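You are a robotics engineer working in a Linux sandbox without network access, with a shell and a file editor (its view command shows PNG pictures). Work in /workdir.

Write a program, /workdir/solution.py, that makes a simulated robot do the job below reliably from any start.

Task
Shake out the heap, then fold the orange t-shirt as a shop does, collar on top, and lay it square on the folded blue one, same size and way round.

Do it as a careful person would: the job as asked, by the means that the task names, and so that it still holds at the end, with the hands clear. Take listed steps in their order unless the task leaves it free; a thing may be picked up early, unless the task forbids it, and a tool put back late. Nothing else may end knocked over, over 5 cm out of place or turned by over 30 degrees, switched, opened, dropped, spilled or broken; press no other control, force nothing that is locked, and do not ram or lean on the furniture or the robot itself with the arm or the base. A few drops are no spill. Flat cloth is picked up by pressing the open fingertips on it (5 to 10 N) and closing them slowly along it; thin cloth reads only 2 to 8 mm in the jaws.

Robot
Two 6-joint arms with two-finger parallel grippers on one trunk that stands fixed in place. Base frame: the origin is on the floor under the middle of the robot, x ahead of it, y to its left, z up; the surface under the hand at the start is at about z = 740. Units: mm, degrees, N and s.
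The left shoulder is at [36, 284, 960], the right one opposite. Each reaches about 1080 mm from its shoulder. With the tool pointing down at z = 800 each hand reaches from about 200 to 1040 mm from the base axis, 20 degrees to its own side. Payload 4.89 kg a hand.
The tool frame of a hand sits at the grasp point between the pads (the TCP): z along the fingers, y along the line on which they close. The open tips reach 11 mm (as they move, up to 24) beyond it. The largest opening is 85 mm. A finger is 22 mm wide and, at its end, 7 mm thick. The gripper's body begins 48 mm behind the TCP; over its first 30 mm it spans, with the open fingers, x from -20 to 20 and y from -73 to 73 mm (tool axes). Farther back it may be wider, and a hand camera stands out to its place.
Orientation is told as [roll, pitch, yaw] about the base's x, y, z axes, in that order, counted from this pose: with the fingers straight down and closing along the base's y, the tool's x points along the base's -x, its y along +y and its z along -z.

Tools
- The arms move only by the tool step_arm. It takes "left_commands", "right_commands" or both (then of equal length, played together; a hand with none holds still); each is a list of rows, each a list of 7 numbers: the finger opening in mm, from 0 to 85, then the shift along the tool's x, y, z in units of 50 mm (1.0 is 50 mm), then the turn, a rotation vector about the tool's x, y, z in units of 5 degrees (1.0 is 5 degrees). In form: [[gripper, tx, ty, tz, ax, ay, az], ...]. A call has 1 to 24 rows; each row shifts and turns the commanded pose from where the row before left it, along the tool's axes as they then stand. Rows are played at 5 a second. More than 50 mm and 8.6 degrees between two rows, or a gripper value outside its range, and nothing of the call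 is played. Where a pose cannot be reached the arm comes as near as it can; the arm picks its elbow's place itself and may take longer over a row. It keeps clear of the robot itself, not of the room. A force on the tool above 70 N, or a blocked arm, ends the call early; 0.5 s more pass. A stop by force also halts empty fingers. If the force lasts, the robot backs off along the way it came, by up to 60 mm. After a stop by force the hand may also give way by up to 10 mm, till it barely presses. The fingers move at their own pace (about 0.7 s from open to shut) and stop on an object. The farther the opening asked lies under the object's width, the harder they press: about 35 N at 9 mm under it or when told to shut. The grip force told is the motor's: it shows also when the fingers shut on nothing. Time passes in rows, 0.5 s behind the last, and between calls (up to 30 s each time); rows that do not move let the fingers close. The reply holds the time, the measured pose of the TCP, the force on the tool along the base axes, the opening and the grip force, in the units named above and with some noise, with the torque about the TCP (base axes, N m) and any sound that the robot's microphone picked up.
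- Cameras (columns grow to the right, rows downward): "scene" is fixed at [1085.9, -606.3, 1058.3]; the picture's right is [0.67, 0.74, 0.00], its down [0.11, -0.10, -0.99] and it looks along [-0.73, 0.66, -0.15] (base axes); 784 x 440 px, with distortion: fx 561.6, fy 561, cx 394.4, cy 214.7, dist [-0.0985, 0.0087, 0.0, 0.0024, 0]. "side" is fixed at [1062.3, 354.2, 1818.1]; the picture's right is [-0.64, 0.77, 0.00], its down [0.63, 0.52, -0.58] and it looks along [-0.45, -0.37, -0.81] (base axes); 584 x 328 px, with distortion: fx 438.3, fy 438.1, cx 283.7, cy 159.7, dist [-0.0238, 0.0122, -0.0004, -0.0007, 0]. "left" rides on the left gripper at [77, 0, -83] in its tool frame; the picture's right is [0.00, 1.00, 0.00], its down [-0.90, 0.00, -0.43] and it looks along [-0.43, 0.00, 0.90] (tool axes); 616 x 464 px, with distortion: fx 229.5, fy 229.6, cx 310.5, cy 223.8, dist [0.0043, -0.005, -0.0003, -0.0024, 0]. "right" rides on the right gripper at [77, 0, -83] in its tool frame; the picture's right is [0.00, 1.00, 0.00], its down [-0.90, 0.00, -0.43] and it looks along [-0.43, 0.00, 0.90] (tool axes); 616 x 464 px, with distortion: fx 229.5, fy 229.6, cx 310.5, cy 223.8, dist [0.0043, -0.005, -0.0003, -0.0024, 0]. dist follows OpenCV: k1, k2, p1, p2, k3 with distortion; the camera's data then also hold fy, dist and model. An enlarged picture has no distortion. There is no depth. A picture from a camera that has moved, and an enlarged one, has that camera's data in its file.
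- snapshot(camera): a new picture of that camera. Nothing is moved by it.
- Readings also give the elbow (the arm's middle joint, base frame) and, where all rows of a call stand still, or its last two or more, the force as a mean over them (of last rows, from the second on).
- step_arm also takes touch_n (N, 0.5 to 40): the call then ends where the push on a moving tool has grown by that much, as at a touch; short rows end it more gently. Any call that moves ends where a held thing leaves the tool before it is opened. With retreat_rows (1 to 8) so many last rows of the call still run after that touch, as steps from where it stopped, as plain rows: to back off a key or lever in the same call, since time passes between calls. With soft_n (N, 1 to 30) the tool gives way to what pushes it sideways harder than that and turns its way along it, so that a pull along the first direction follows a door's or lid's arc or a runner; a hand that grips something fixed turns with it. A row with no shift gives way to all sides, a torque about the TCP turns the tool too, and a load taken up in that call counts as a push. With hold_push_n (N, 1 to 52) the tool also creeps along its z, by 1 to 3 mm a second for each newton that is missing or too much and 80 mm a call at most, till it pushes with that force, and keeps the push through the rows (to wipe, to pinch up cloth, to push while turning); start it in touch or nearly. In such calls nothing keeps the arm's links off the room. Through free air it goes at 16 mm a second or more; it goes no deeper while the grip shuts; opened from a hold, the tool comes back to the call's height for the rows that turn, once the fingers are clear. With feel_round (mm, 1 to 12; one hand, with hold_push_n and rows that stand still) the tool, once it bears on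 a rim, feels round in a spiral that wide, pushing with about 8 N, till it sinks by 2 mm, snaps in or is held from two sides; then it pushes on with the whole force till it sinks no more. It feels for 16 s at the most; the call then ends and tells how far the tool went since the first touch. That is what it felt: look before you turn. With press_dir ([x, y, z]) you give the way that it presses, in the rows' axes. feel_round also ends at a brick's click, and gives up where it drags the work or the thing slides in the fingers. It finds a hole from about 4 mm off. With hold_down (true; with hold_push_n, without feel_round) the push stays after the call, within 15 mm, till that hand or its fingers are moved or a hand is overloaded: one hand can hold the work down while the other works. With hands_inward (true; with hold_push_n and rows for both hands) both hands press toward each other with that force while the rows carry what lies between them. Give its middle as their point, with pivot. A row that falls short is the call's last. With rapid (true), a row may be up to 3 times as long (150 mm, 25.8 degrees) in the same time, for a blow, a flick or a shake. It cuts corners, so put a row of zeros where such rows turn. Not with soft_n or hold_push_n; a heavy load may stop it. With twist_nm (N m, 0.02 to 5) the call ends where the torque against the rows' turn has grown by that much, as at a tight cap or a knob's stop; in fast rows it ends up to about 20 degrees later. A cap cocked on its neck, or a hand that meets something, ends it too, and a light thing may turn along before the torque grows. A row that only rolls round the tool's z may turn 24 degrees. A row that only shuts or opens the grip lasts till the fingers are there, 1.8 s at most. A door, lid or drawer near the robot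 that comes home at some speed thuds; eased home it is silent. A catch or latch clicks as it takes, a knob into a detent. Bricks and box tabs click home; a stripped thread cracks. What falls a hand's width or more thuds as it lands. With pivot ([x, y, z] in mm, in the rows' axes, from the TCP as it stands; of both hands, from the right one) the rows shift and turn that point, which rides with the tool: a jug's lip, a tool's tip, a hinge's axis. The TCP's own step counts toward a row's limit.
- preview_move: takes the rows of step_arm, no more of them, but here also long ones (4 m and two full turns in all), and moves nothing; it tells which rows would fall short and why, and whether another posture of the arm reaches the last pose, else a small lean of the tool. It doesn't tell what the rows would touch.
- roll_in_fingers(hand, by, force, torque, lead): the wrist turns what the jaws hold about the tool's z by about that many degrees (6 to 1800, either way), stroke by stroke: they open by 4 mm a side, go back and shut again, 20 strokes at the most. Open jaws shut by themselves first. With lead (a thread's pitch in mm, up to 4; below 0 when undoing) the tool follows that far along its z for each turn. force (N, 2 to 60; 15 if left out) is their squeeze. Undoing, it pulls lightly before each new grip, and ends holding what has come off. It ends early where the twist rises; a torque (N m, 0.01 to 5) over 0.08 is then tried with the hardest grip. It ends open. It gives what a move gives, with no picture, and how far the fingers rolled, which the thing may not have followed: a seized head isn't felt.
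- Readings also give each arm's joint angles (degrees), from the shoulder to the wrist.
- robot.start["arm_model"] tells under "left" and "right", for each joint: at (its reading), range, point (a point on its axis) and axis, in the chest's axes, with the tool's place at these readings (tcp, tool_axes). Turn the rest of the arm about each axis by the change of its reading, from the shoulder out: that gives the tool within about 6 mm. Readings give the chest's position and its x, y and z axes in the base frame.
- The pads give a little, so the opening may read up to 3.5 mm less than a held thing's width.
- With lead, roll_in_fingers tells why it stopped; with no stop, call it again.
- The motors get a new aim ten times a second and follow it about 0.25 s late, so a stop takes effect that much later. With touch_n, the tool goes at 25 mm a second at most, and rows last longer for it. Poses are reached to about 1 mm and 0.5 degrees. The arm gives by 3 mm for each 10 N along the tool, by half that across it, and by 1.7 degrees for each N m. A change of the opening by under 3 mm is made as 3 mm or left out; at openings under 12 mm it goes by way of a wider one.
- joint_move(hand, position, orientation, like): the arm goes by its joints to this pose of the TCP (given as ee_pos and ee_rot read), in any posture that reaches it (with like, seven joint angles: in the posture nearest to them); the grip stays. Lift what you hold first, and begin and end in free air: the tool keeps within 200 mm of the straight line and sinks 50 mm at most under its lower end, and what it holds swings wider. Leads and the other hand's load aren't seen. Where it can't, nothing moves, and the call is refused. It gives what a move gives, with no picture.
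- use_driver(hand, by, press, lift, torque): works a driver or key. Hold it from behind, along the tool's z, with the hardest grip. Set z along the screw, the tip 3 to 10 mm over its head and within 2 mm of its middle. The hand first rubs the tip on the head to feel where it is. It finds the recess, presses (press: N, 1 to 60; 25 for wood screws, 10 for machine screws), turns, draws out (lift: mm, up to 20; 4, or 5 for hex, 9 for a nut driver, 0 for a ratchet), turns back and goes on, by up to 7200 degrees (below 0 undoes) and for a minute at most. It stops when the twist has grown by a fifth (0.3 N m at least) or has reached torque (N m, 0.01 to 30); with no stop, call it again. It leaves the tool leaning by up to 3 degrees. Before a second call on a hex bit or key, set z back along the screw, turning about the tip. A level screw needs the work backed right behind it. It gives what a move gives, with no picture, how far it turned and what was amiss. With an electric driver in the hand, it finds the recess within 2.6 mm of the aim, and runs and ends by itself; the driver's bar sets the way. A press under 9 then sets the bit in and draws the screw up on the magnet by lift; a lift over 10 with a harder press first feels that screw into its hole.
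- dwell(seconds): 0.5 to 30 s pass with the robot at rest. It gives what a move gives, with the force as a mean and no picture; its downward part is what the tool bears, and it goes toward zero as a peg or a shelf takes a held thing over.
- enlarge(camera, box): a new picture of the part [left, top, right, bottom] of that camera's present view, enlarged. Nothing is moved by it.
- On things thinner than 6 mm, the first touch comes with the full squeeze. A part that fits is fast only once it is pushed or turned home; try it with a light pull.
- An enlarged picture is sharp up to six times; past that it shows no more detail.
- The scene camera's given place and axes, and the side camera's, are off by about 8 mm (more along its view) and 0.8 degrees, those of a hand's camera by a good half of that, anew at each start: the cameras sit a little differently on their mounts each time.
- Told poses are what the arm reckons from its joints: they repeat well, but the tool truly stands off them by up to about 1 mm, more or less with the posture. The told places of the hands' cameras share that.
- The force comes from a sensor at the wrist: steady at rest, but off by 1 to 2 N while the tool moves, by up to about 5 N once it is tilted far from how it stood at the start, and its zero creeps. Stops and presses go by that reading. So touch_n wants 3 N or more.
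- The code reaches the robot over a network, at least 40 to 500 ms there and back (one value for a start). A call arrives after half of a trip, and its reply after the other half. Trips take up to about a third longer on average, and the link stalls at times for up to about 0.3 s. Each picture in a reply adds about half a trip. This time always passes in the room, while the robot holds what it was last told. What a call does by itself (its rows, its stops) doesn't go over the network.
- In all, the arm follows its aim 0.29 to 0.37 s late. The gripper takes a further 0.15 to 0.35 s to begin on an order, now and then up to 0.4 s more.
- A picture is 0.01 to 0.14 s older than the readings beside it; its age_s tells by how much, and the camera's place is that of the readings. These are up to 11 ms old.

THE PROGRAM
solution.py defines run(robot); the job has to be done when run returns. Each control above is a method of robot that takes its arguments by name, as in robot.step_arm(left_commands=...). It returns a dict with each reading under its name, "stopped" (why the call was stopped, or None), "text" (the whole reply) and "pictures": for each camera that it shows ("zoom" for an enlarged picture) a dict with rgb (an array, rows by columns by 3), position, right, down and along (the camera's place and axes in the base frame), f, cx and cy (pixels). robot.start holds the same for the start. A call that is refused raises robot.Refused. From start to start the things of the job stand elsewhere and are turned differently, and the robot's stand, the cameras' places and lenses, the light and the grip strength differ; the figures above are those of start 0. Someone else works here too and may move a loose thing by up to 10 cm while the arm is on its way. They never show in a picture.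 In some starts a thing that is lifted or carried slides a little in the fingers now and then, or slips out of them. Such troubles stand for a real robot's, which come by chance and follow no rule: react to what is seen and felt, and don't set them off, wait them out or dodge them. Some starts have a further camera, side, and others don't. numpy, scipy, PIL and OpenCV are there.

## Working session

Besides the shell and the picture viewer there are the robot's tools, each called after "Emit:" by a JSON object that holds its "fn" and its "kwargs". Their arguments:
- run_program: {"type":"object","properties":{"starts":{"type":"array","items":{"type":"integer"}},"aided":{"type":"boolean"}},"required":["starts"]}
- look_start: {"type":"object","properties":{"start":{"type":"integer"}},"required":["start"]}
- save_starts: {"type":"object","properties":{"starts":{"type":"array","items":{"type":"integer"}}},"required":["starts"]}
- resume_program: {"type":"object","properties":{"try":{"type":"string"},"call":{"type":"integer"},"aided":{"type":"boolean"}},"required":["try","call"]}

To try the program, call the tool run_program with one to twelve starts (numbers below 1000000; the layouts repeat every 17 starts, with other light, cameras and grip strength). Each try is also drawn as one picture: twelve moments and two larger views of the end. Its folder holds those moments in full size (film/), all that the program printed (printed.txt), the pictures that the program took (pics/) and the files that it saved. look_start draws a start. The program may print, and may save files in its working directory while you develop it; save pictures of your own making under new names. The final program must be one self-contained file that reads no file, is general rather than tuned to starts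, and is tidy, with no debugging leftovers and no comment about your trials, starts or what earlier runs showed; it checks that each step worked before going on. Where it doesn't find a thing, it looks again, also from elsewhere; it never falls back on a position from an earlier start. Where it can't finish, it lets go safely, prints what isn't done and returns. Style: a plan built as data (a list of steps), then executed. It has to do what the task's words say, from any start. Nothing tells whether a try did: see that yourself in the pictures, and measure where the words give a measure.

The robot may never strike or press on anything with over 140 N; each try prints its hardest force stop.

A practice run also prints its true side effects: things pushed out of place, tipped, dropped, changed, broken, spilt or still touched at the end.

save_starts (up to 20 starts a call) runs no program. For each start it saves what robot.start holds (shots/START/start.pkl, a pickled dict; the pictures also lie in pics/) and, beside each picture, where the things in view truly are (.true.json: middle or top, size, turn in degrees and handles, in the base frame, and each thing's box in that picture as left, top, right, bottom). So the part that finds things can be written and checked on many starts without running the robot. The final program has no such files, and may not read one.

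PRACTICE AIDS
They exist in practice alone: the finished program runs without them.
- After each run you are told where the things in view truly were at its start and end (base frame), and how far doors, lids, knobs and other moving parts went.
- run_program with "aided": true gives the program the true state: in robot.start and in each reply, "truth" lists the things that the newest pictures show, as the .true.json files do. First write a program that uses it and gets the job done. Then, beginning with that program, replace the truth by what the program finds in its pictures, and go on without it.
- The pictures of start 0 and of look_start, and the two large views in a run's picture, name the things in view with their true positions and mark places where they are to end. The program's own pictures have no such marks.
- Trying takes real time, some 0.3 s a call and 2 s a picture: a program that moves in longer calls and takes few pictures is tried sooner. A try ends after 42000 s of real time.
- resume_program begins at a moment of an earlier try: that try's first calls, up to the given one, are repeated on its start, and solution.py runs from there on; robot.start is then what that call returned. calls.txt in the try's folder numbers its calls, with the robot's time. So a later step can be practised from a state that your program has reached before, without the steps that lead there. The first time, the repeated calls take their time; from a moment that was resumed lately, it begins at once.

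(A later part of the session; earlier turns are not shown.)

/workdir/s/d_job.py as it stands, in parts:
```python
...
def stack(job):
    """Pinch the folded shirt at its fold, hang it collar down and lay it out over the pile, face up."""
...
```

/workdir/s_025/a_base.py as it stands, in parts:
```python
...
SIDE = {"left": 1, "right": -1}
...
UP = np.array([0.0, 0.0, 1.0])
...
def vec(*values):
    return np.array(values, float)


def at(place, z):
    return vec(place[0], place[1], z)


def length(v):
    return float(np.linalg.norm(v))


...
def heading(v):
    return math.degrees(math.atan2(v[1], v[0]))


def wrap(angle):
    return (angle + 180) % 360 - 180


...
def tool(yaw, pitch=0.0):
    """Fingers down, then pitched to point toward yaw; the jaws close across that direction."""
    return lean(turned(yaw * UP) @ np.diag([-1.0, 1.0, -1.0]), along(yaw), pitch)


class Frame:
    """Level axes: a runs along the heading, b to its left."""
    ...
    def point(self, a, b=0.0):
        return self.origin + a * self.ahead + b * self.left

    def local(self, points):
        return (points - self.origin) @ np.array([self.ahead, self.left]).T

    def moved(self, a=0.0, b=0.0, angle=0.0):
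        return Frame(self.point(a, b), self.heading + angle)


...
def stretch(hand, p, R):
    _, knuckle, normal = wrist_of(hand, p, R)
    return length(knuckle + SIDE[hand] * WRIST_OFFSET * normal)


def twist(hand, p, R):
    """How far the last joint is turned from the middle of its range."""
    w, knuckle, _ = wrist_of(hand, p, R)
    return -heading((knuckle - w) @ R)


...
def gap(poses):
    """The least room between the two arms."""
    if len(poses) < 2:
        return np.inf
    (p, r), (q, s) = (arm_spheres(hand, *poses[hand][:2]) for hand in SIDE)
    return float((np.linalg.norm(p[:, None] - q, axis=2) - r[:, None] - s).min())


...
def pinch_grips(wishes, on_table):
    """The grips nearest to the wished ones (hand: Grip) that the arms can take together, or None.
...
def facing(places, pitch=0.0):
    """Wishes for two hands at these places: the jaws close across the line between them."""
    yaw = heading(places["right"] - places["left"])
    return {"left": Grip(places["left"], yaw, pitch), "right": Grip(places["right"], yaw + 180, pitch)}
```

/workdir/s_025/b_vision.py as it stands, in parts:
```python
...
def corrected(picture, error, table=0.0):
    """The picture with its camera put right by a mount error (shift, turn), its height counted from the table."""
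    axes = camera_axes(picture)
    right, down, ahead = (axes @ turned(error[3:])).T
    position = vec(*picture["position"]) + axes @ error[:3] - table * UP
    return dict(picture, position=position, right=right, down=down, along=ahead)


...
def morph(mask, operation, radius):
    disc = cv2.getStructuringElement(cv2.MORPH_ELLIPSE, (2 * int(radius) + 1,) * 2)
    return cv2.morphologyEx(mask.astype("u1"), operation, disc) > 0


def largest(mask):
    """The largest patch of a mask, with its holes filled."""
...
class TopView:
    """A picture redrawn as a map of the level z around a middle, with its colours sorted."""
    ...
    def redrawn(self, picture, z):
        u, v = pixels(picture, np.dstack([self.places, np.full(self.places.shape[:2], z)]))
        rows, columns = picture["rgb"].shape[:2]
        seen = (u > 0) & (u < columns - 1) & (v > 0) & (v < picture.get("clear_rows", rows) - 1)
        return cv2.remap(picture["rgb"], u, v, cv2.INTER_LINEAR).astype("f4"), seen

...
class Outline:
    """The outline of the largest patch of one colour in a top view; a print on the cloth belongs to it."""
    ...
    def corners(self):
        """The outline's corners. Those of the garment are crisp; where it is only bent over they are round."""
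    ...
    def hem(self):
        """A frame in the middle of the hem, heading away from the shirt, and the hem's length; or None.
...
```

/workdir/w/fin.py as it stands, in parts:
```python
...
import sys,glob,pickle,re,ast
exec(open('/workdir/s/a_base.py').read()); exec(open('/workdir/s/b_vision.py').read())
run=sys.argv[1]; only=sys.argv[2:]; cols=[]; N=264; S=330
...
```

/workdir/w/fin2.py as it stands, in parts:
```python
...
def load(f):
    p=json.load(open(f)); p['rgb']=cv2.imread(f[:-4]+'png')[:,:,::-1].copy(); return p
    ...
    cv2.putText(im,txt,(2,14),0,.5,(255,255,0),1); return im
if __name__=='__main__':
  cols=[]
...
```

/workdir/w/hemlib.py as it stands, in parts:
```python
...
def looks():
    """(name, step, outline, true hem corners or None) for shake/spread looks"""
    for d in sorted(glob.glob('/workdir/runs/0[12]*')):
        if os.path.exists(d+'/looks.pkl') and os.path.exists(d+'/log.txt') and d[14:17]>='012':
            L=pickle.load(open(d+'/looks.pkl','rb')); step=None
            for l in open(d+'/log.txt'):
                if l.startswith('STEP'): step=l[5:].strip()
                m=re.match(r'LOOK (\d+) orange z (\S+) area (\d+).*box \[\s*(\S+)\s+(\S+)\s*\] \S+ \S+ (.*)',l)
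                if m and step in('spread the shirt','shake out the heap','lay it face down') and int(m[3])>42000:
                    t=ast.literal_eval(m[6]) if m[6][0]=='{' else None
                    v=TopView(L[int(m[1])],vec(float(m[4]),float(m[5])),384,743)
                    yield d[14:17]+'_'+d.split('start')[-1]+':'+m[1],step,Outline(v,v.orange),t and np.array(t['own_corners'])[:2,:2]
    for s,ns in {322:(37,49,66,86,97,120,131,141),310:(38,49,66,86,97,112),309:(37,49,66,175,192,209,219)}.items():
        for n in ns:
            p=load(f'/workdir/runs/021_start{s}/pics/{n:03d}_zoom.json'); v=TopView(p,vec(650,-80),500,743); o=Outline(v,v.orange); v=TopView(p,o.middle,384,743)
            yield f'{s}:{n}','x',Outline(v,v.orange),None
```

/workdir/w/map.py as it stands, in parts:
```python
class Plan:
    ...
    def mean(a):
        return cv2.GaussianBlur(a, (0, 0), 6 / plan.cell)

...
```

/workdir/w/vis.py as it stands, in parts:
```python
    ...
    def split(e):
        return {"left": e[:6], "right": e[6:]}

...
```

View /workdir/w/o.jpg

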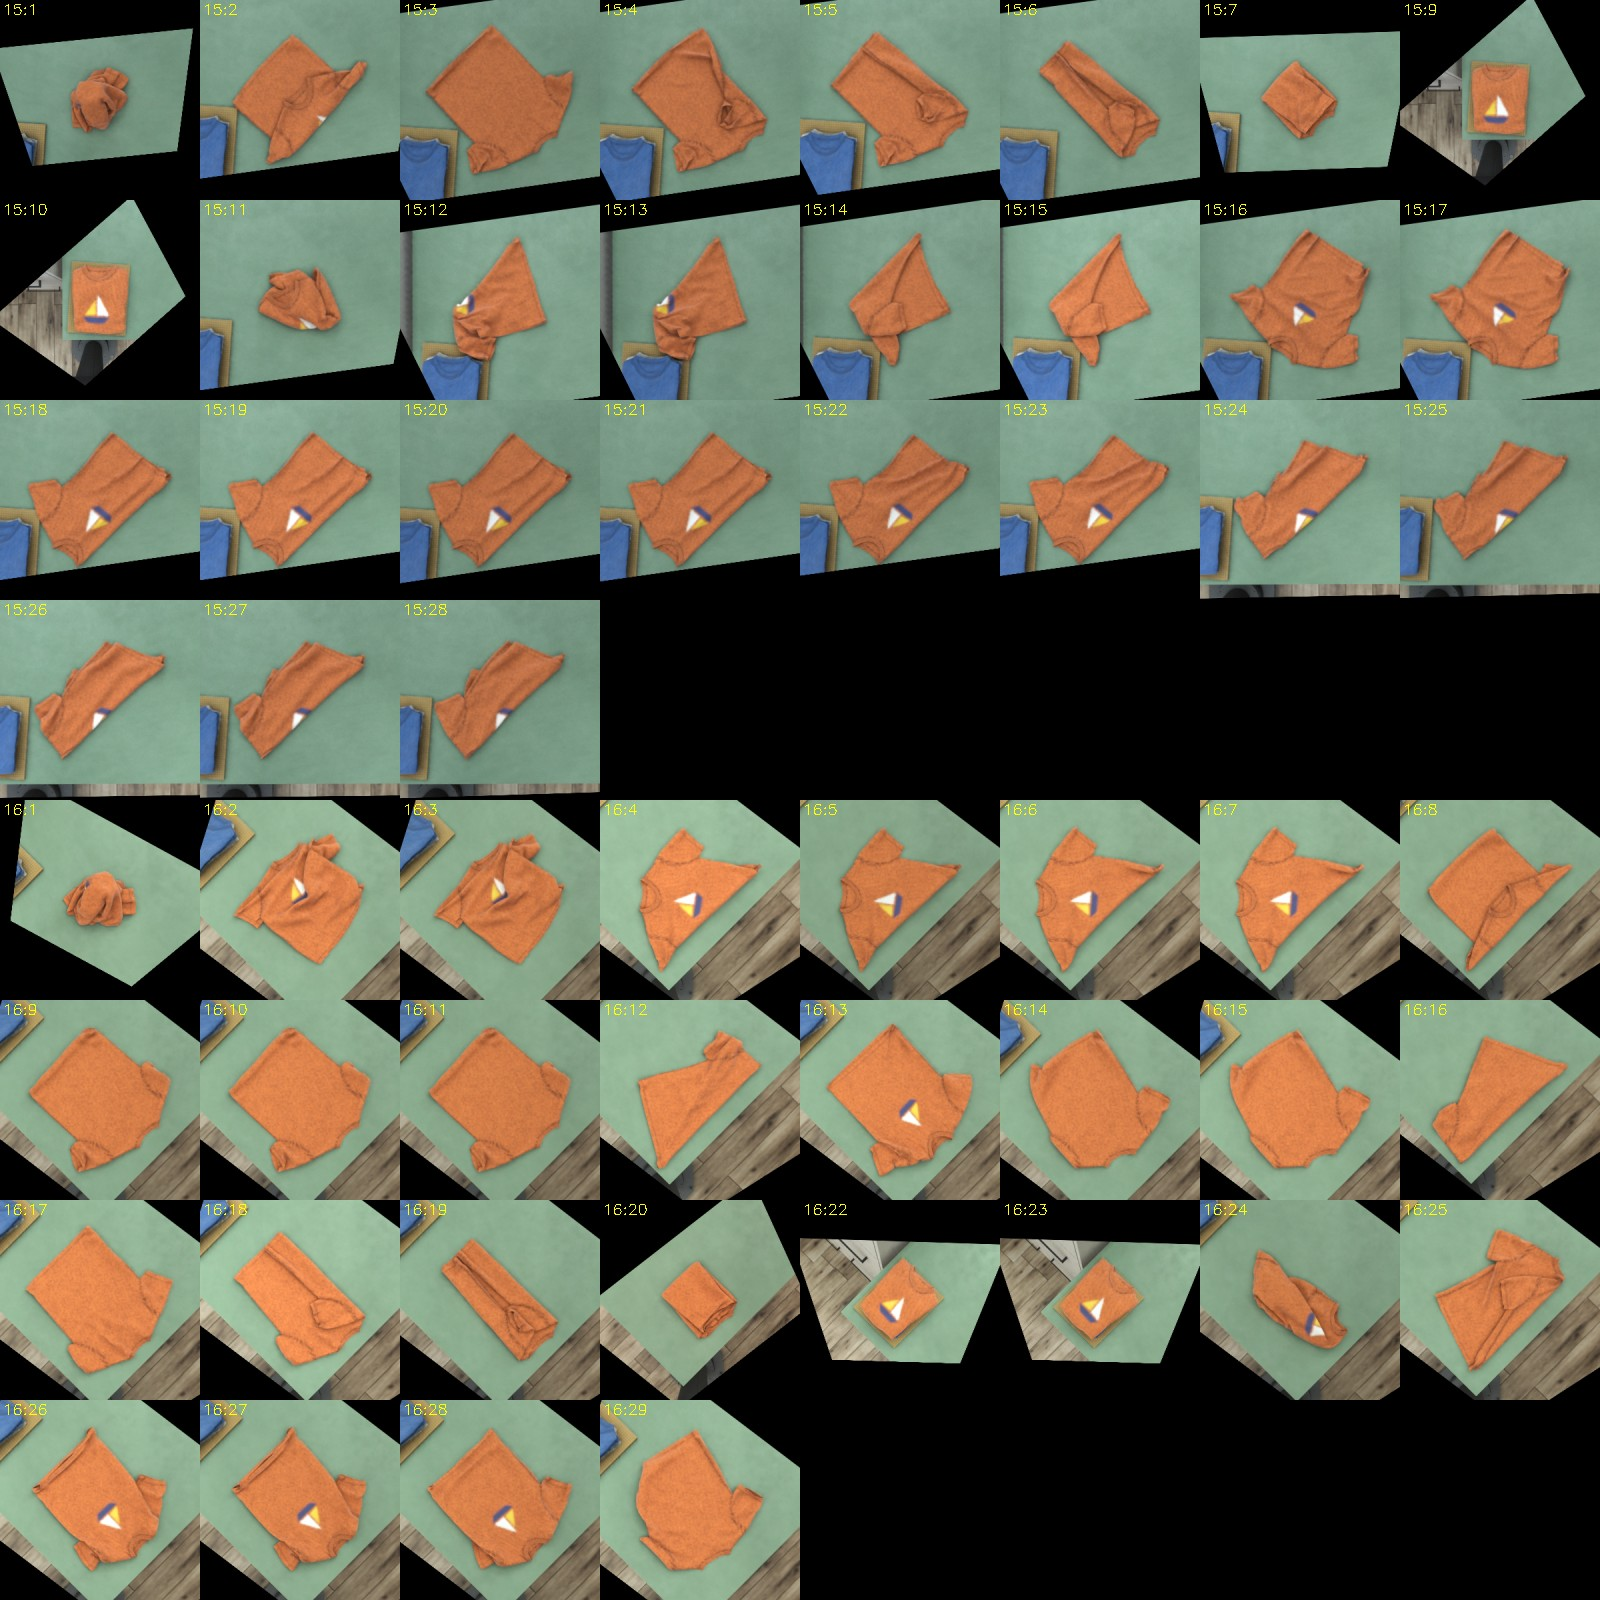

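```bash
cd /workdir && for s in 10 13 5 7; do echo "== $s"; awk '/INJECT/{f=1} f' runs/026_start$s/log.txt | grep "^LOOK\|TROUBLE" | cut -c1-60 | awk '{printf "%s; ", ($1=="LOOK") ? "L"$2 : $0}' ; echo; done; cat > w/looks3.py <<'E'
# looks3.py N span run_start:first:last ...: distinct looks with the corners and the hem found
import sys,pickle
exec(open('/workdir/s/a_base.py').read()); exec(open('/workdir/s/b_vision.py').read())
N=int(sys.argv[1]); span=float(sys.argv[2]); ims=[]
for spec in sys.argv[3:]:
    name,a,z=spec.split(':'); run,s=name.split('_'); last=None
    for i,p in list(enumerate(pickle.load(open(f'/workdir/runs/{run}_start{s}/looks.pkl','rb'))))[int(a):int(z) or None]:
        if p['colour']!='orange': continue
        p=dict(p,position=p['position']-740*UP); v=TopView(p,vec(700,-100),800,p['z'],5.); q=v.places[largest(morph(v.orange,cv2.MORPH_OPEN,1))]; c=(q.min(0)+q.max(0))/2
        v=TopView(p,c,span/2,p['z']); o=Outline(v,v.orange)
        if last is not None and abs(last.area-o.area)<1200 and length(last.middle-o.middle)<4: continue
        last=o; im=v.redrawn(p,p['z'])[0].astype('u1'); P=lambda x:tuple((x-v.corner).astype(int).tolist())
        for k in o.corners(): cv2.circle(im,P(k.place),int(5+10*k.crispness),(0,0,255),3)
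        if o.hem(): F,w=o.hem(); cv2.line(im,P(F.point(0,w/2)),P(F.point(0,-w/2)),(255,255,255),5)
        im=cv2.resize(np.ascontiguousarray(im.transpose(1,0,2)[::-1,::-1]),(N,N),interpolation=cv2.INTER_AREA); cv2.putText(im,f'{s}:{i}',(2,14),0,.5,(255,255,0),1); ims.append(im)
W=1600//N; ims+=[ims[0]*0]*(-len(ims)%W if len(ims)>W else 0); cv2.imwrite('/workdir/w/o.jpg',np.vstack([np.hstack(ims[i:i+W]) for i in range(0,len(ims),W)])[:,:,::-1],[1,90])
E
python w/looks3.py 200 620 026_10:9:-6 026_13:9:0 026_5:9:-6 026_7:9:-6 && echo ok
```

```text
== 10
L9; L10;   TROUBLE Missed the shirt has been moved; L11;   TROUBLE Missed the shirt has been moved; L12; L13;   TROUBLE Spoilt the hem does not show yet; L14;   TROUBLE Missed the shirt has been moved; L15;   TROUBLE Missed the shirt has been moved; L16; L17;   TROUBLE Spoilt the hem does not show yet; L18; L19; L20; L21; L22;   TROUBLE Missed the fingers shut on too little cloth; L23; L24; L25; L26; 
== 13
L10; L11; L12;   TROUBLE Spoilt the hem does not show yet; L13; L14;   TROUBLE Spoilt the hem does not show yet; L15;   TROUBLE Spoilt the arms did not get there (stopped in row ; L16;   TROUBLE Spoilt the arms did not get there (out of reach);   TROUBLE Spoilt the arms did not get there (out of reach); L17;   TROUBLE Missed the fingers shut on too little cloth; L18;   TROUBLE Slipped the cloth slipped out of the fingers; L19; L20; L21;   TROUBLE Missed the shirt does not lie flat; L22; L23;   TROUBLE Spoilt the arms did not get there (stopped in row ; L24;   TROUBLE Spoilt the hem does not show; 
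== 5
L9; L10; L11;   TROUBLE Spoilt the hem does not show yet; L12; L13;   TROUBLE Spoilt the hem does not show yet; L14; L15; L16;   TROUBLE Missed the shirt does not lie flat; L17; L18; L19; L20; L21; L22; L23; 
== 7
L9; L10; L11;   TROUBLE Spoilt the hem does not show yet; L12; L13;   TROUBLE Spoilt the hem does not show yet; L14; L15; L16;   TROUBLE Missed the shirt does not lie flat; L17; L18;   TROUBLE Spoilt the shirt does not lie flat; L19; L20; L21;   TROUBLE Missed the shirt does not lie flat; L22; L23; L24; L25; L26; L27; L28; 
ok
```

View /workdir/w/o.jpg

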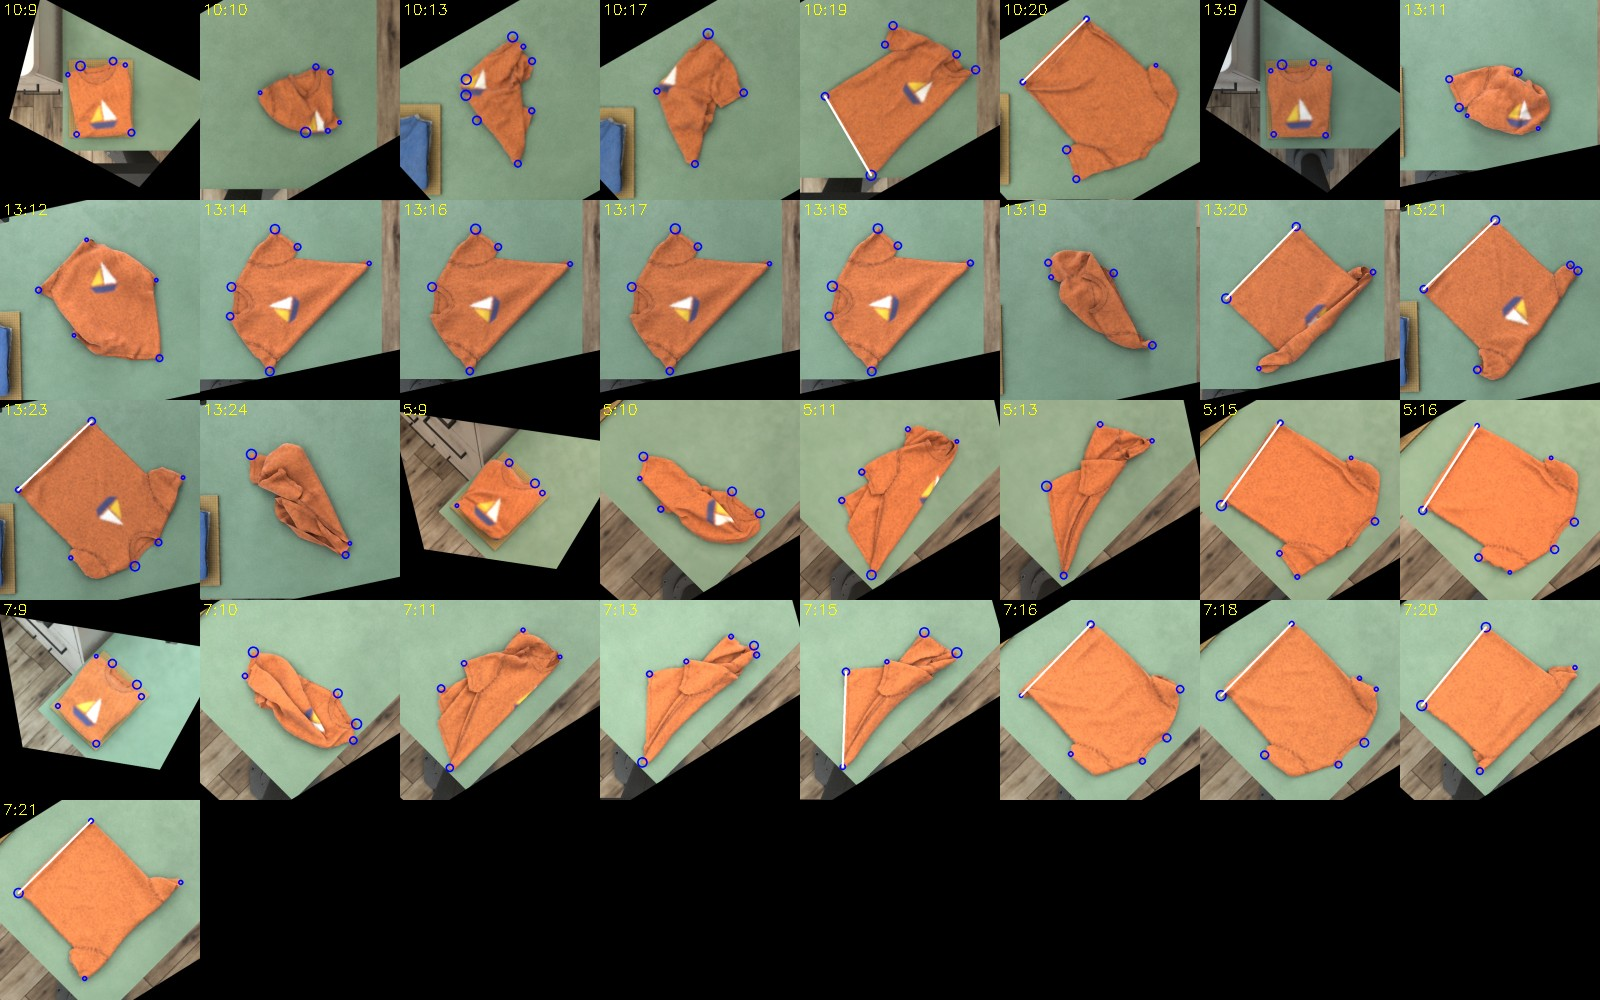

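```bash
cd /workdir && awk '/^LOOK 15 /{f=1} f' runs/026_start13/log.txt | cut -c1-210 | head -75; echo; awk '/^LOOK 19 /{f=1} f' runs/026_start15/log.txt | cut -c1-210 | head -24
```

```text
LOOK 15 orange z 3.0 area 92963 print 2833 whole True box [ 657.6 -333. ] -49.7 456x329 {'centre': [603.0, -330.0, 747.0], 'corners': [[389.0, -266.0, 753.0], [721.0, -578.0, 746.0], [829.0, -282.0, 748.0], [56
  268s w4056 n9 stopped in row 9 (left hand): the arm was blocked (arm near the other  |l [411, -138, 195] [2, 1, -2] F[1, -2, -1] w30.4 |r [793, -289, 206] [1, 0, 140] F[0, -2, -1] w29.9
  TROUBLE Spoilt the arms did not get there (stopped in row 9 (left hand): the arm was blocked (arm near the other arm); the commanded pose is now the measured one)
  270s w4060 n2  |l [411, -134, 195] [2, 1, -2] F[0, 0, 0] w40.3 |r [793, -286, 206] [1, 0, 140] F[-1, 0, 0] w40.0
  271s w4062 n1  |l [411, -134, 195] [2, 1, -2] F[0, 0, 1] w40.3 |r [793, -286, 206] [1, 0, 140] F[-1, 0, 0] w40.0
STEP shake out the heap
  273s w4068 n8  |l [418, 604, 421] [0, 0, 0] F[0, 0, 0] w85.3 |r [681, -287, 533] [0, 1, 12] F[-1, 0, 0] w85.3
LOOK 16 orange z 3.0 area 93009 print 3345 whole True box [ 657.8 -336.9] -49.9 456x329 {'centre': [603.0, -330.0, 747.0], 'corners': [[389.0, -266.0, 753.0], [721.0, -578.0, 746.0], [829.0, -282.0, 748.0], [56
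  276s w4074 n9  |l [408, -223, 163] [1, 0, -2] F[0, 0, 0] w30.4 |r [802, -285, 175] [0, 0, 153] F[0, 0, 0] w29.9
  TROUBLE Spoilt the arms did not get there (out of reach)
  277s w4078 n2  |l [409, -224, 163] [0, 0, -2] F[0, 0, 0] w40.3 |r [802, -285, 175] [0, 0, 153] F[-1, 0, 0] w40.0
  278s w4080 n1  |l [409, -224, 163] [0, 0, -2] F[0, 0, 0] w40.3 |r [802, -285, 175] [0, 0, 153] F[-1, 0, 0] w40.0
STEP shake out the heap
  281s w4086 n9  |l [420, 602, 405] [-1, 0, 0] F[0, 0, 0] w84.8 |r [680, -291, 532] [0, 1, 12] F[0, 0, 0] w85.3
  TROUBLE Spoilt the arms did not get there (out of reach)
  283s w4089 n2  |l [419, 602, 405] [0, 0, 0] F[0, 0, 1] w40.3 |r [680, -291, 532] [0, 1, 12] F[0, 0, 0] w40.3
  284s w4091 n1  |l [419, 602, 405] [0, 0, 0] F[0, 0, 0] w40.3 |r [680, -291, 532] [0, 1, 12] F[0, 0, 0] w40.3
STEP shake out the heap
  286s w4096 n3  |l [420, 600, 420] [0, 0, 0] F[0, 0, 0] w85.3 |r [681, -290, 532] [0, 1, 12] F[-1, 0, 0] w85.3
LOOK 17 orange z 3.0 area 93032 print 3538 whole True box [ 657.8 -333.1] -49.7 456x328 {'centre': [603.0, -330.0, 747.0], 'corners': [[389.0, -266.0, 753.0], [721.0, -578.0, 746.0], [829.0, -282.0, 748.0], [56
  288s w4103 n9  |l [650, -165, 149] [0, -8, -35] F[1, 0, 0] w30.4 |r [811, -285, 149] [0, -8, 144] F[-1, -1, 0] w29.6
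   glance 0 0 seen 1.0
   glance 0 0 seen 1.0
  296s w4230 n7  |l [647, -167, 3] [0, -8, -36] F[0, 0, 5] w0.5 |r [812, -284, 3] [0, -8, 145] F[-2, -2, 6] w3.1
  298s w4269 n3  |l [646, -167, 61] [0, -8, -36] F[1, 0, 0] w30.4 |r [811, -283, 60] [0, -8, 145] F[0, 0, -1] w29.9
  TROUBLE Missed the fingers shut on too little cloth
  300s w4272 n2  |l [646, -167, 61] [0, -8, -36] F[1, 0, 0] w40.3 |r [811, -283, 61] [0, -8, 145] F[0, -1, -1] w40.0
  302s w4275 n1  |l [648, -167, 170] [0, -8, -36] F[1, 0, 1] w40.3 |r [811, -285, 169] [0, -8, 145] F[-1, -1, 0] w40.0
STEP shake out the heap
  305s w4283 n8  |l [420, 600, 421] [0, 0, 0] F[0, 0, 0] w85.3 |r [680, -291, 532] [0, 1, 12] F[0, 0, 0] w85.3
LOOK 18 orange z 3.0 area 93919 print 2845 whole True box [ 656.1 -332. ] -49.3 455x326 {'centre': [605.0, -326.0, 747.0], 'corners': [[389.0, -267.0, 753.0], [722.0, -576.0, 748.0], [829.0, -285.0, 749.0], [56
  308s w4291 n9  |l [649, -163, 151] [0, 0, -157] F[0, 0, 0] w35.9 |r [407, -269, 150] [0, 0, 23] F[0, 0, 1] w35.6
   glance 0 0 seen 1.0
   glance 0 0 seen 1.0
  311s w4341 n7  |l [651, -165, 2] [0, 0, -157] F[1, -1, 8] w2.1 |r [409, -269, 3] [-1, 0, 23] F[1, -2, 13] w3.6
  315s w4442 n10  |l [629, -155, 400] [0, -5, -45] F[0, 0, 0] w1.6 |r [816, -338, 401] [0, 0, 135] F[-1, 0, 0] w3.6
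  317s w4535 n11 stopped in row 5 (left hand): the force on the tool changed by as much |l [604, -131, 400] [0, 0, -45] F[2, -2, 0] w1.6 |r [842, -363, 401] [0, 0, 135] F[-3, 2, 0] w3.6
  320s w4698 n8  |l [612, -136, 430] [0, -4, -45] F[0, -1, 0] w1.6 |r [832, -359, 429] [-2, 2, 135] F[0, 1, 0] w3.6
  325s w5019 n21 stopped in row 20 (left hand): the held thing left the tool; the comma |l [678, -70, 45] [0, 0, -45] F[0, 0, 0] w0.0 |r [901, -293, 45] [0, 0, 135] F[0, 0, 0] w3.6
  TROUBLE Slipped the cloth slipped out of the fingers
  327s w5127 n2  |l [678, -70, 45] [0, 0, -45] F[0, 0, 0] w40.0 |r [901, -293, 46] [0, 0, 135] F[-1, 0, 0] w3.6
  330s w5303 n9  |l [419, 600, 420] [0, 0, 0] F[-1, 0, 0] w85.3 |r [900, -293, 431] [-12, 9, 134] F[0, 1, 0] w3.6
  333s w5365 n10  |l [420, 600, 419] [0, 0, 0] F[0, -1, 0] w85.3 |r [806, -205, 430] [-3, 1, 135] F[0, 0, -1] w3.6
  336s w5433 n12  |l [420, 600, 419] [0, 0, 0] F[0, 0, 0] w85.3 |r [560, -452, 15] [0, 0, 135] F[0, 0, 0] w3.6
  338s w5463 n1  |l [420, 600, 419] [0, 0, 0] F[0, 0, 0] w85.3 |r [559, -452, 15] [0, 0, 135] F[0, 0, 0] w45.5
  339s w5479 n2  |l [420, 600, 419] [0, 0, 0] F[0, 0, 0] w85.3 |r [559, -453, 170] [0, 0, 135] F[0, 0, -1] w45.5
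STEP shake out the heap
  341s w5485 n7  |l [420, 600, 419] [0, 0, 0] F[0, -1, 0] w85.3 |r [679, -290, 532] [0, 1, 12] F[0, 0, 0] w85.3
LOOK 19 orange z 3.0 area 45849 print 6 whole True box [ 687.9 -314. ] -143.9 404x180 {'centre': [696.0, -308.0, 757.0], 'corners': [[550.0, -397.0, 754.0], [555.0, -476.0, 759.0], [843.0, -261.0, 753.0], [813.
  345s w5496 n9  |l [810, -173, 150] [3, 22, -160] F[1, 0, 0] w30.4 |r [560, -460, 150] [0, 0, 49] F[-1, 0, 0] w30.4
   glance 0 0 seen 0.75
   glance 0 0 seen 1.0
  350s w5641 n7  |l [811, -174, 6] [0, 20, -161] F[2, -1, 6] w3.6 |r [560, -458, 4] [0, 0, 49] F[-2, 2, 12] w3.1
  353s w5917 n8  |l [589, -112, 400] [0, 0, -45] F[0, 0, -1] w3.1 |r [857, -383, 400] [-2, 2, 135] F[0, 0, 0] w2.9
  355s w6107 n5 stopped in row 5 (left hand): the force on the tool changed by as much |l [566, -89, 401] [0, 0, -45] F[2, -2, 0] w3.1 |r [879, -406, 401] [-5, 5, 135] F[-2, 2, 0] w2.9
  358s w6310 n8  |l [571, -96, 431] [0, 0, -45] F[1, -1, -1] w3.1 |r [873, -399, 431] [-7, 7, 134] F[-1, 2, 0] w2.9
  362s w6606 n13  |l [409, -258, 12] [0, 0, -45] F[1, -1, 0] w3.1 |r [715, -560, 9] [0, 0, 135] F[-1, 1, 0] w2.9
  364s w6734 n3  |l [403, -253, 65] [0, 0, -45] F[0, 0, 0] w45.2 |r [720, -567, 62] [0, 0, 135] F[0, 0, 0] w44.7
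  367s w6756 n9  |l [420, 601, 421] [0, 0, 0] F[0, 0, 0] w85.3 |r [681, -289, 529] [0, 0, 12] F[0, 0, 0] w84.8
LOOK 20 orange z 3.0 area 99067 print 1234 whole True box [ 638.  -320.6] 142.6 456x322 {'centre': [617.0, -365.0, 748.0], 'corners': [[415.0, -246.0, 746.0], [725.0, -579.0, 751.0], [868.0, -342.0, 750.0], [64
STEP spread the shirt
  370s w6767 n8  |l [648, -144, 150] [0, 0, -44] F[0, 0, 0] w28.1 |r [849, -337, 149] [0, 0, 136] F[-1, 0, 0] w27.6
   glance 0 0 seen 1.0
   glance 0 0 seen 1.0
  373s w6903 n7  |l [649, -146, 2] [0, 0, -44] F[0, -2, 6] w3.6 |r [847, -338, 2] [0, 0, 136] F[-1, -2, 8] w2.1
  376s w7016 n9  |l [458, -315, 336] [-1, -3, -45] F[0, 0, 1] w3.6 |r [654, -512, 334] [0, 0, 135] F[0, 0, 0] w2.1
  379s w7232 n12  |l [723, -51, 3] [0, 0, -45] F[0, 0, 1] w3.6 |r [920, -246, 4] [0, 0, 135] F[0, 0, 1] w2.1
  381s w7313 n3  |l [717, -45, 64] [0, 0, -45] F[0, 0, 0] w30.4 |r [926, -252, 64] [0, 0, 135] F[0, 0, 0] w29.9
  384s w7321 n8  |l [419, 601, 415] [0, 0, 0] F[0, 0, 0] w85.3 |r [681, -291, 531] [0, 1, 12] F[0, 0, 0] w85.3
LOOK 21 orange z 3.0 area 116832 print 3361 whole True box [ 698.8 -237.3] -34.2 437x370 {'centre': [678.0, -286.0, 746.0], 'corners': [[443.0, -238.0, 752.0], [778.0, -510.0, 744.0], [937.0, -255.0, 744.0], [7
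  TROUBLE Missed the shirt does not lie flat
  386s w7329 n2  |l [418, 602, 415] [0, 0, 0] F[0, 0, 0] w40.3 |r [680, -291, 530] [0, 1, 12] F[0, 0, 0] w40.3
  387s w7333 n1  |l [418, 602, 415] [0, 0, 0] F[0, 0, 0] w40.3 |r [680, -291, 530] [0, 1, 12] F[0, 0, 0] w40.3
STEP spread the shirt
  389s w7340 n3  |l [418, 602, 415] [0, 0, 0] F[0, 0, 0] w85.3 |r [680, -291, 530] [0, 1, 12] F[-1, 0, -1] w85.3

LOOK 19 orange z 3.0 area 105055 print 3951 whole True box [ 665.9 -370. ] -52.3 467x320 {'centre': [631.0, -374.0, 745.0], 'corners': [[414.0, -298.0, 753.0], [716.0, -623.0, 750.0], [867.0, -418.0, 742.0], [6
  331s w5487 n9 stopped in row 9 (left hand): the arm was blocked (arm near the other  |l [433, -106, 213] [2, 1, -12] F[2, -3, -1] w30.4 |r [815, -409, 233] [0, 0, 118] F[2, -5, -4] w29.6
  TROUBLE Spoilt the arms did not get there (stopped in row 9 (left hand): the arm was blocked (arm near the other arm); the commanded pose is now the measured one)
  334s w5491 n2  |l [432, -101, 215] [1, 1, -12] F[0, 1, 0] w40.4 |r [813, -406, 232] [0, -1, 118] F[0, 1, 0] w39.6
  334s w5493 n1  |l [432, -101, 215] [1, 1, -12] F[0, 0, 0] w40.4 |r [813, -406, 231] [0, -1, 118] F[0, 1, 0] w39.6
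STEP shake out the heap
  337s w5501 n8  |l [418, 605, 419] [0, 0, 0] F[0, 1, 0] w85.2 |r [687, -326, 535] [0, 0, 8] F[0, 0, 0] w84.8
LOOK 20 orange z 3.0 area 105158 print 3927 whole True box [ 666.1 -369.4] -52.3 468x320 {'centre': [631.0, -374.0, 745.0], 'corners': [[414.0, -298.0, 753.0], [716.0, -623.0, 750.0], [867.0, -418.0, 742.0], [6
  341s w5513 n15  |l [432, -208, 179] [0, 0, -14] F[0, 1, 0] w29.6 |r [847, -417, 152] [0, 0, 150] F[0, 0, 0] w30.4
  TROUBLE Spoilt the arms did not get there (out of reach)
  342s w5517 n2  |l [432, -209, 179] [0, 0, -14] F[0, 1, 0] w39.6 |r [848, -415, 152] [0, 0, 150] F[0, 0, 0] w40.4
  343s w5520 n1  |l [432, -209, 179] [0, 0, -14] F[0, 1, 0] w39.6 |r [847, -415, 171] [0, 0, 150] F[0, 0, 0] w40.4
STEP shake out the heap
  346s w5528 n9  |l [421, 602, 413] [-1, 0, 0] F[0, 1, 0] w85.2 |r [688, -330, 534] [0, 0, 8] F[0, 0, 0] w85.2
LOOK 21 orange z 3.0 area 104939 print 3989 whole True box [ 665.3 -369.4] -52.3 467x320 {'centre': [631.0, -374.0, 745.0], 'corners': [[414.0, -298.0, 753.0], [716.0, -623.0, 750.0], [867.0, -418.0, 742.0], [6
  348s w5538 n9  |l [434, -307, 151] [0, 0, -46] F[0, 1, 0] w30.4 |r [715, -600, 151] [0, 0, 134] F[0, 0, 0] w30.4
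   glance 0 0 seen 1.0
   glance 0 0 seen 1.0
  352s w5684 n7  |l [434, -306, 1] [0, 0, -46] F[0, 2, 4] w3.2 |r [718, -601, 3] [0, 0, 134] F[2, 2, 9] w4.4
  355s w5876 n8  |l [598, -141, 399] [0, 0, -45] F[0, 1, 0] w3.2 |r [887, -432, 401] [-6, 6, 135] F[1, 1, -1] w4.0
  356s w5988 n4 stopped in row 3 (right hand): the force on the tool changed by as muc |l [590, -135, 400] [0, 0, -45] F[2, -1, 0] w3.2 |r [894, -441, 401] [-7, 6, 135] F[-1, 3, 0] w4.0
  359s w6176 n8  |l [597, -142, 429] [0, -3, -45] F[0, 1, 0] w3.2 |r [889, -433, 431] [-8, 9, 134] F[1, 1, 0] w4.0
  363s w6465 n13  |l [434, -301, 10] [0, 0, -45] F[0, 1, 1] w3.2 |r [730, -598, 12] [0, 1, 135] F[0, 1, 1] w4.0
  366s w6563 n3  |l [429, -297, 63] [0, 0, -45] F[0, 1, 0] w45.2 |r [736, -603, 65] [0, 1, 135] F[0, 1, 0] w45.2
```

```bash
cd /workdir && awk '/STEP lay it face down/{n++} n==2' runs/026_start13/log.txt | cut -c1-210 | head -12; grep -h "blocked\|out of reach" runs/0{19,2}*/log.txt 2>/dev/null | grep -v TROUBLE | cut -c1-200; cat > w/gaps.py <<'E'
import sys,glob,re,ast
for f in ('a_base','b_vision','c_arms','d_job'): exec(open(f'/workdir/s/{f}.py').read())
def poses(l):
    m=re.findall(r'\|([lr]) (\[.*?\]) (\[.*?\])',l)
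    return {h:(vec(*ast.literal_eval(p)),Rotation.from_euler('xyz',ast.literal_eval(r),degrees=True).as_matrix()@tool(0)) for h,(_,p,r) in zip(SIDE,m)}
if __name__=='__main__':
  rows=[]
  for f in sorted(glob.glob('/workdir/runs/02[0-6]*/log.txt')):
    L=open(f).read().split('\n'); step=None
    for i,l in enumerate(L):
        if l.startswith('STEP'): step=l[5:]
        if '|l' in l:
            P=poses(l); bad='blocked' in l or 'get there' in L[i+1]
            if gap(P)<36 or bad: print(f.split('/')[-2],step,'BAD' if bad else '',round(gap(P)),[round(stretch(h,*P[h])) for h in SIDE],[round(twist(h,*P[h])) for h in SIDE],l[l.index('|'):][:130])
E
python w/gaps.py
```

```text
STEP lay it face down
  412s w7876 n8  |l [715, -45, 150] [0, 0, -140] F[0, 0, 0] w28.3 |r [496, -229, 149] [0, 0, 40] F[0, 0, 0] w28.3
   glance 0 0 seen 1.0
   glance 0 0 seen 1.0
  420s w8244 n7  |l [714, -48, 2] [0, 0, -140] F[0, -1, 6] w3.6 |r [497, -229, 3] [0, 0, 40] F[2, -2, 13] w4.7
  425s w8420 n24  |l [895, -228, 70] [37, 4, -134] F[2, 0, 1] w3.1 |r [694, -428, 69] [0, 0, 45] F[0, 0, 0] w4.4
  428s w8485 n8 stopped in row 8 (left hand): the arm was blocked; the commanded pose  |l [909, -250, 12] [59, 6, -132] F[3, 1, 2] w3.1 |r [744, -478, 9] [0, 0, 45] F[0, 1, 1] w4.4
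  TROUBLE Spoilt the arms did not get there (stopped in row 8 (left hand): the arm was blocked; the commanded pose is now the measured one)
  429s w8591 n2  |l [909, -250, 12] [59, 6, -132] F[3, 1, 2] w3.1 |r [744, -478, 9] [0, 0, 45] F[0, 0, 0] w40.3
  432s w8720 n7  |l [909, -250, 430] [78, 7, -130] F[2, 2, 0] w3.1 |r [422, -601, 421] [0, 0, 0] F[0, 0, 0] w85.3
  435s w8872 n14  |l [765, -163, 430] [3, -26, -46] F[1, -1, 0] w2.9 |r [422, -601, 421] [0, 0, 0] F[0, 0, 0] w85.3
  438s w9003 n12  |l [518, -411, 14] [-2, -8, -45] F[1, 0, 0] w2.9 |r [422, -601, 421] [0, 0, 0] F[0, 0, 0] w85.3
  268s w4056 n9 stopped in row 9 (left hand): the arm was blocked (arm near the other  |l [411, -138, 195] [2, 1, -2] F[1, -2, -1] w30.4 |r [793, -289, 206] [1, 0, 140] F[0, -2, -1] w29.9
  428s w8485 n8 stopped in row 8 (left hand): the arm was blocked; the commanded pose  |l [909, -250, 12] [59, 6, -132] F[3, 1, 2] w3.1 |r [744, -478, 9] [0, 0, 45] F[0, 1, 1] w4.4
  331s w5487 n9 stopped in row 9 (left hand): the arm was blocked (arm near the other  |l [433, -106, 213] [2, 1, -12] F[2, -3, -1] w30.4 |r [815, -409, 233] [0, 0, 118] F[2, -5, -4] w29.6
025_start10 square it up  35 [259, 493] [76, -40] |l [298, 301, 151] [0, 12, -87] F[0, 0, -1] w50.5 |r [304, 173, 151] [0, -16, 93] F[0, 1, 1] w50.0
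025_start10 square it up  30 [197, 473] [76, -40] |l [297, 299, 56] [0, 12, -87] F[-4, 0, 12] w4.9 |r [305, 176, 57] [0, -16, 93] F[0, 0, 8] w5.1
025_start10 square it up  33 [478, 661] [83, -53] |l [519, 314, 256] [0, 12, -87] F[-1, -1, 0] w4.3 |r [524, 188, 258] [0, -16, 93] F[1, 0, 0] w5.1
025_start10 square it up  30 [189, 473] [76, -40] |l [312, 303, 62] [5, 12, -86] F[0, 0, 0] w4.1 |r [318, 180, 64] [-5, -16, 94] F[1, 1, 2] w4.9
025_start10 square it up  33 [179, 454] [70, -35] |l [262, 301, 147] [16, 11, -84] F[0, -1, -1] w35.9 |r [268, 176, 148] [-16, -15, 97] F[0, 0, 0] w35.9
026_start13 shake out the heap BAD 82 [609, 686] [-45, -139] |l [411, -138, 195] [2, 1, -2] F[1, -2, -1] w30.4 |r [793, -289, 206] [1, 0, 140] F[0, -2, -1] w29.9
026_start13 shake out the heap BAD 37 [659, 680] [-50, -152] |l [408, -223, 163] [1, 0, -2] F[0, 0, 0] w30.4 |r [802, -285, 175] [0, 0, 153] F[0, 0, 0] w29.9
026_start13 shake out the heap BAD 434 [535, 782] [46, -12] |l [420, 602, 405] [-1, 0, 0] F[0, 0, 0] w84.8 |r [680, -291, 532] [0, 1, 12] F[0, 0, 0] w85.3
026_start13 lay it face down BAD 198 [807, 577] [101, -61] |l [909, -250, 12] [59, 6, -132] F[3, 1, 2] w3.1 |r [744, -478, 9] [0, 0, 45] F[0, 1, 1] w4.4
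026_start15 shake out the heap BAD 132 [602, 702] [-32, -127] |l [433, -106, 213] [2, 1, -12] F[2, -3, -1] w30.4 |r [815, -409, 233] [0, 0, 118] F[2, -5, -4] w29.6
026_start15 shake out the heap BAD 43 [658, 705] [-35, -159] |l [432, -208, 179] [0, 0, -14] F[0, 1, 0] w29.6 |r [847, -417, 152] [0, 0, 150] F[0, 0, 0] w30.4
026_start5 fold up the hem  19 [603, 401] [-12, -148] |l [507, -167, 29] [20, -13, -39] F[0, 0, 0] w2.8 |r [598, -229, 28] [-20, -4, 147] F[-1, -1, 0] w3.2
026_start5 fold up the hem  21 [604, 429] [-13, -147] |l [483, -201, 89] [7, -14, -36] F[0, 0, 1] w26.0 |r [574, -264, 88] [-7, -4, 146] F[0, 0, 0] w26.0
```

```bash
cd /workdir && grep -h "glance" runs/026_start10/log.txt | awk '$2+$3>60' ; grep -h "glance" runs/02[0-5]*/log.txt runs/026_start{5,7,13,15,16}/log.txt | awk '$2+$3>60'; cat > w/gaps2.py <<'E'
exec(open('/workdir/w/gaps.py').read().split("if __name__")[0])
import collections; D=collections.defaultdict(list)
for f in sorted(glob.glob('/workdir/runs/02[0-6]*/log.txt')):
    L=open(f).read().split('\n'); step=None; n=0
    for i,l in enumerate(L[:-1]):
        if l.startswith('STEP'): step=l[5:]; n+=step.startswith('shake')
        if '|l' in l and 'glance' in L[i+1]:
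            P=poses(l); D[step+(' first' if n==1 else '')].append((round(gap(P)),round(gap({h:(at(p,0),R) for h,(p,R) in P.items()}))))
for k,v in D.items(): print(k,sorted(v)[:8])
for l,r in (((407,-266),(811,-285)),((432,-300),(847,-417))):
    g=facing({'left':vec(*l),'right':vec(*r)}); G=pinch_grips(g,lambda p:np.full(len(p),999)); print(G,[round(gap({h:(at(x.place,z),tool(x.yaw,x.pitch)) for h,x in G.items()})) for z in (0,80,150,250)])
E
python w/gaps2.py
```

```text
   glance 0 319 seen 1.0
   glance 0 290 seen 1.0
   glance 0 644 seen 1.0
   glance 0 676 seen 1.0
   glance 108 0 seen 1.0
   glance 3 174 seen 1.0
shake out the heap first [(43, 43), (43, 43), (98, 98), (98, 98), (98, 98), (99, 99), (100, 100), (103, 103)]
spread the shirt first [(95, 95), (96, 96), (104, 104), (107, 107), (113, 113), (114, 114), (114, 114), (116, 116)]
fold in the far side first [(146, 146), (171, 171), (171, 171), (173, 173), (176, 176), (182, 182), (183, 183), (184, 184)]
fold in the near side first [(111, 111), (112, 112), (112, 112), (119, 119), (130, 130), (132, 132), (132, 132), (137, 137)]
fold up the hem first [(40, 40), (40, 40), (40, 40), (41, 41), (43, 43), (43, 43), (45, 45), (45, 45)]
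lay it on the pile first [(40, 40), (44, 44), (58, 58), (58, 58), (59, 59), (59, 59), (60, 59), (61, 60)]
square it up first [(35, 35), (40, 39), (59, 59), (59, 59), (59, 59), (59, 59), (60, 60), (65, 65)]
shake out the heap [(45, 45), (48, 48), (51, 51), (57, 57), (60, 62), (61, 61), (68, 91), (69, 92)]
spread the shirt [(69, 69), (78, 78), (86, 86), (109, 109), (115, 115), (118, 118), (120, 120), (126, 126)]
fold in the far side [(171, 171), (172, 172), (189, 189), (197, 197)]
fold in the near side [(105, 105), (120, 120), (140, 139), (158, 158)]
fold up the hem [(38, 38), (41, 40), (41, 41), (43, 43), (55, 55)]
lay it on the pile [(42, 42), (61, 61), (78, 78), (84, 84)]
lay it face down [(114, 114), (133, 133), (158, 158)]
{'left': Grip(place=array([ 407., -266.]), yaw=-2.692619489196612, pitch=0.0), 'right': Grip(place=array([ 811., -285.]), yaw=162.3073805108034, pitch=0.0)} [61, 36, 11, -26]
{'left': Grip(place=array([ 432., -300.]), yaw=-15.74461508066195, pitch=0.0), 'right': Grip(place=array([ 847., -417.]), yaw=149.25538491933804, pitch=0.0)} [54, 26, 2, -37]
```

```bash
cd /workdir && cat > w/collect.py <<'E'
# outlines of all looks taken in shake_out / spread, with their truth
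import sys,glob,pickle,re,ast
exec(open('/workdir/s/a_base.py').read()); exec(open('/workdir/s/b_vision.py').read())
out=[]
for d in sorted(glob.glob('/workdir/runs/0[12]*')):
    try: L=pickle.load(open(d+'/looks.pkl','rb')); lines=open(d+'/log.txt').read().split('\n')
    except Exception: continue
    step=None; last=0
    for l in lines:
        if l.startswith('STEP'): step=l[5:].strip()
        m=re.match(r'LOOK (\d+) orange z (\S+) area (\d+).*box \[\s*(\S+)\s+(\S+)\s*\] (\S+) \S+ (.*)',l)
        if not m or m[7][0]!='{' or not step or step[:2] not in('sh','sp') or abs(int(m[3])-last)<900 or int(m[1])>=len(L): continue
        last=int(m[3]); p=L[int(m[1])]; p=dict(p,position=p['position']-740*UP)
        v=TopView(p,vec(float(m[4]),float(m[5])),340,float(m[2]))
        try: o=Outline(v,v.orange)
        except Missed: continue
        out.append(dict(name=d.split('/')[-1].replace('start','')+':'+m[1],step=step,truth=ast.literal_eval(m[7]),corner=v.corner,mask=np.packbits(o.mask),ring=o.ring,area=o.area,print=o.print_area,jpg=cv2.imencode('.jpg',cv2.resize(v.redrawn(p,v.z)[0].astype('u1'),(340,340),interpolation=cv2.INTER_AREA))[1]))
pickle.dump(out,open('/workdir/w/states.pkl','wb')); print(len(out))
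E
python w/collect.py
```

```text
251
```

```bash
cd /workdir && cat > w/like.py <<'E'
import pickle,types,sys
for f in ('a_base','b_vision'): exec(open(f'/workdir/s/{f}.py').read())
def outline(s):
    o=Outline.__new__(Outline); steps=np.arange(0,680.); o.view=types.SimpleNamespace(places=s['corner']+np.stack(np.meshgrid(steps,steps),-1),cell=1.,corner=s['corner'])
    o.mask=np.unpackbits(s['mask'])[:680*680].reshape(680,680)>0; o.ring=s['ring']; o.area=s['area']; o.print_area=s['print']; o.middle=(o.ring.min(0)+o.ring.max(0))/2; return o
S=pickle.load(open('/workdir/w/states.pkl','rb'))
SHAPE=((-430,-380,-310,-240,-205,5),(60,170,235,220,165,165))
def like(o):
    places=o.view.places[::8,::8][o.mask[::8,::8]]
    def share(F):
        a,b=F.local(places).T
        return np.mean(abs(b)<np.interp(a,*SHAPE,left=0,right=0))
    Fs=[Frame(places.mean(0),k).moved(212) for k in range(0,360,5)]; v=np.array([share(F) for F in Fs]); i=v.argmax()
    return Fs[i],v[i],np.roll(v,-i)[9:-8].max()
if __name__=='__main__':
  for s in sorted(S,key=lambda s:s['area']):
    if s['area']<108000: continue
    o=outline(s); F,v,v2=like(o); t=s['truth']; oc=np.array(t['own_corners'])[:,:2]; hm=oc[:2].mean(0); h=heading(hm-vec(*t['neck'][:2])); e=wrap(F.heading-h)
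    if abs(e)>6 or not o.hem() or s['area']<125000: print(s['name'],round(s['area']/1e3),f'{v:.3f} {v2:.3f} err {e:.0f} {length(F.origin-hm):.0f}','hem' if o.hem() else '')
E
python w/like.py
```

```text
011_21:5 111 0.998 0.995 err -15 28 
012_8:11 111 0.992 0.990 err 2 24 hem
017_14:4 112 0.993 0.985 err -10 27 
026_7:21 114 0.989 0.975 err -5 36 hem
026_13:21 117 0.988 0.968 err 9 38 hem
016_6:6 117 0.984 0.972 err -8 35 hem
012_8:12 118 0.981 0.979 err 2 26 hem
026_16:26 119 1.000 0.963 err 2 23 hem
017_14:6 120 0.995 0.957 err -3 75 
025_16:3 122 1.000 0.968 err -4 43 hem
011_25:15 122 0.998 0.979 err -3 23 hem
011_25:17 124 0.999 0.978 err -4 17 hem
017_8:14 126 1.000 0.951 err -2 21 
017_7:14 128 1.000 0.958 err -2 4 
026_15:16 130 0.997 0.951 err -0 4 
026_16:14 134 0.992 0.956 err 3 7 
026_16:9 134 0.998 0.944 err -4 32 
```

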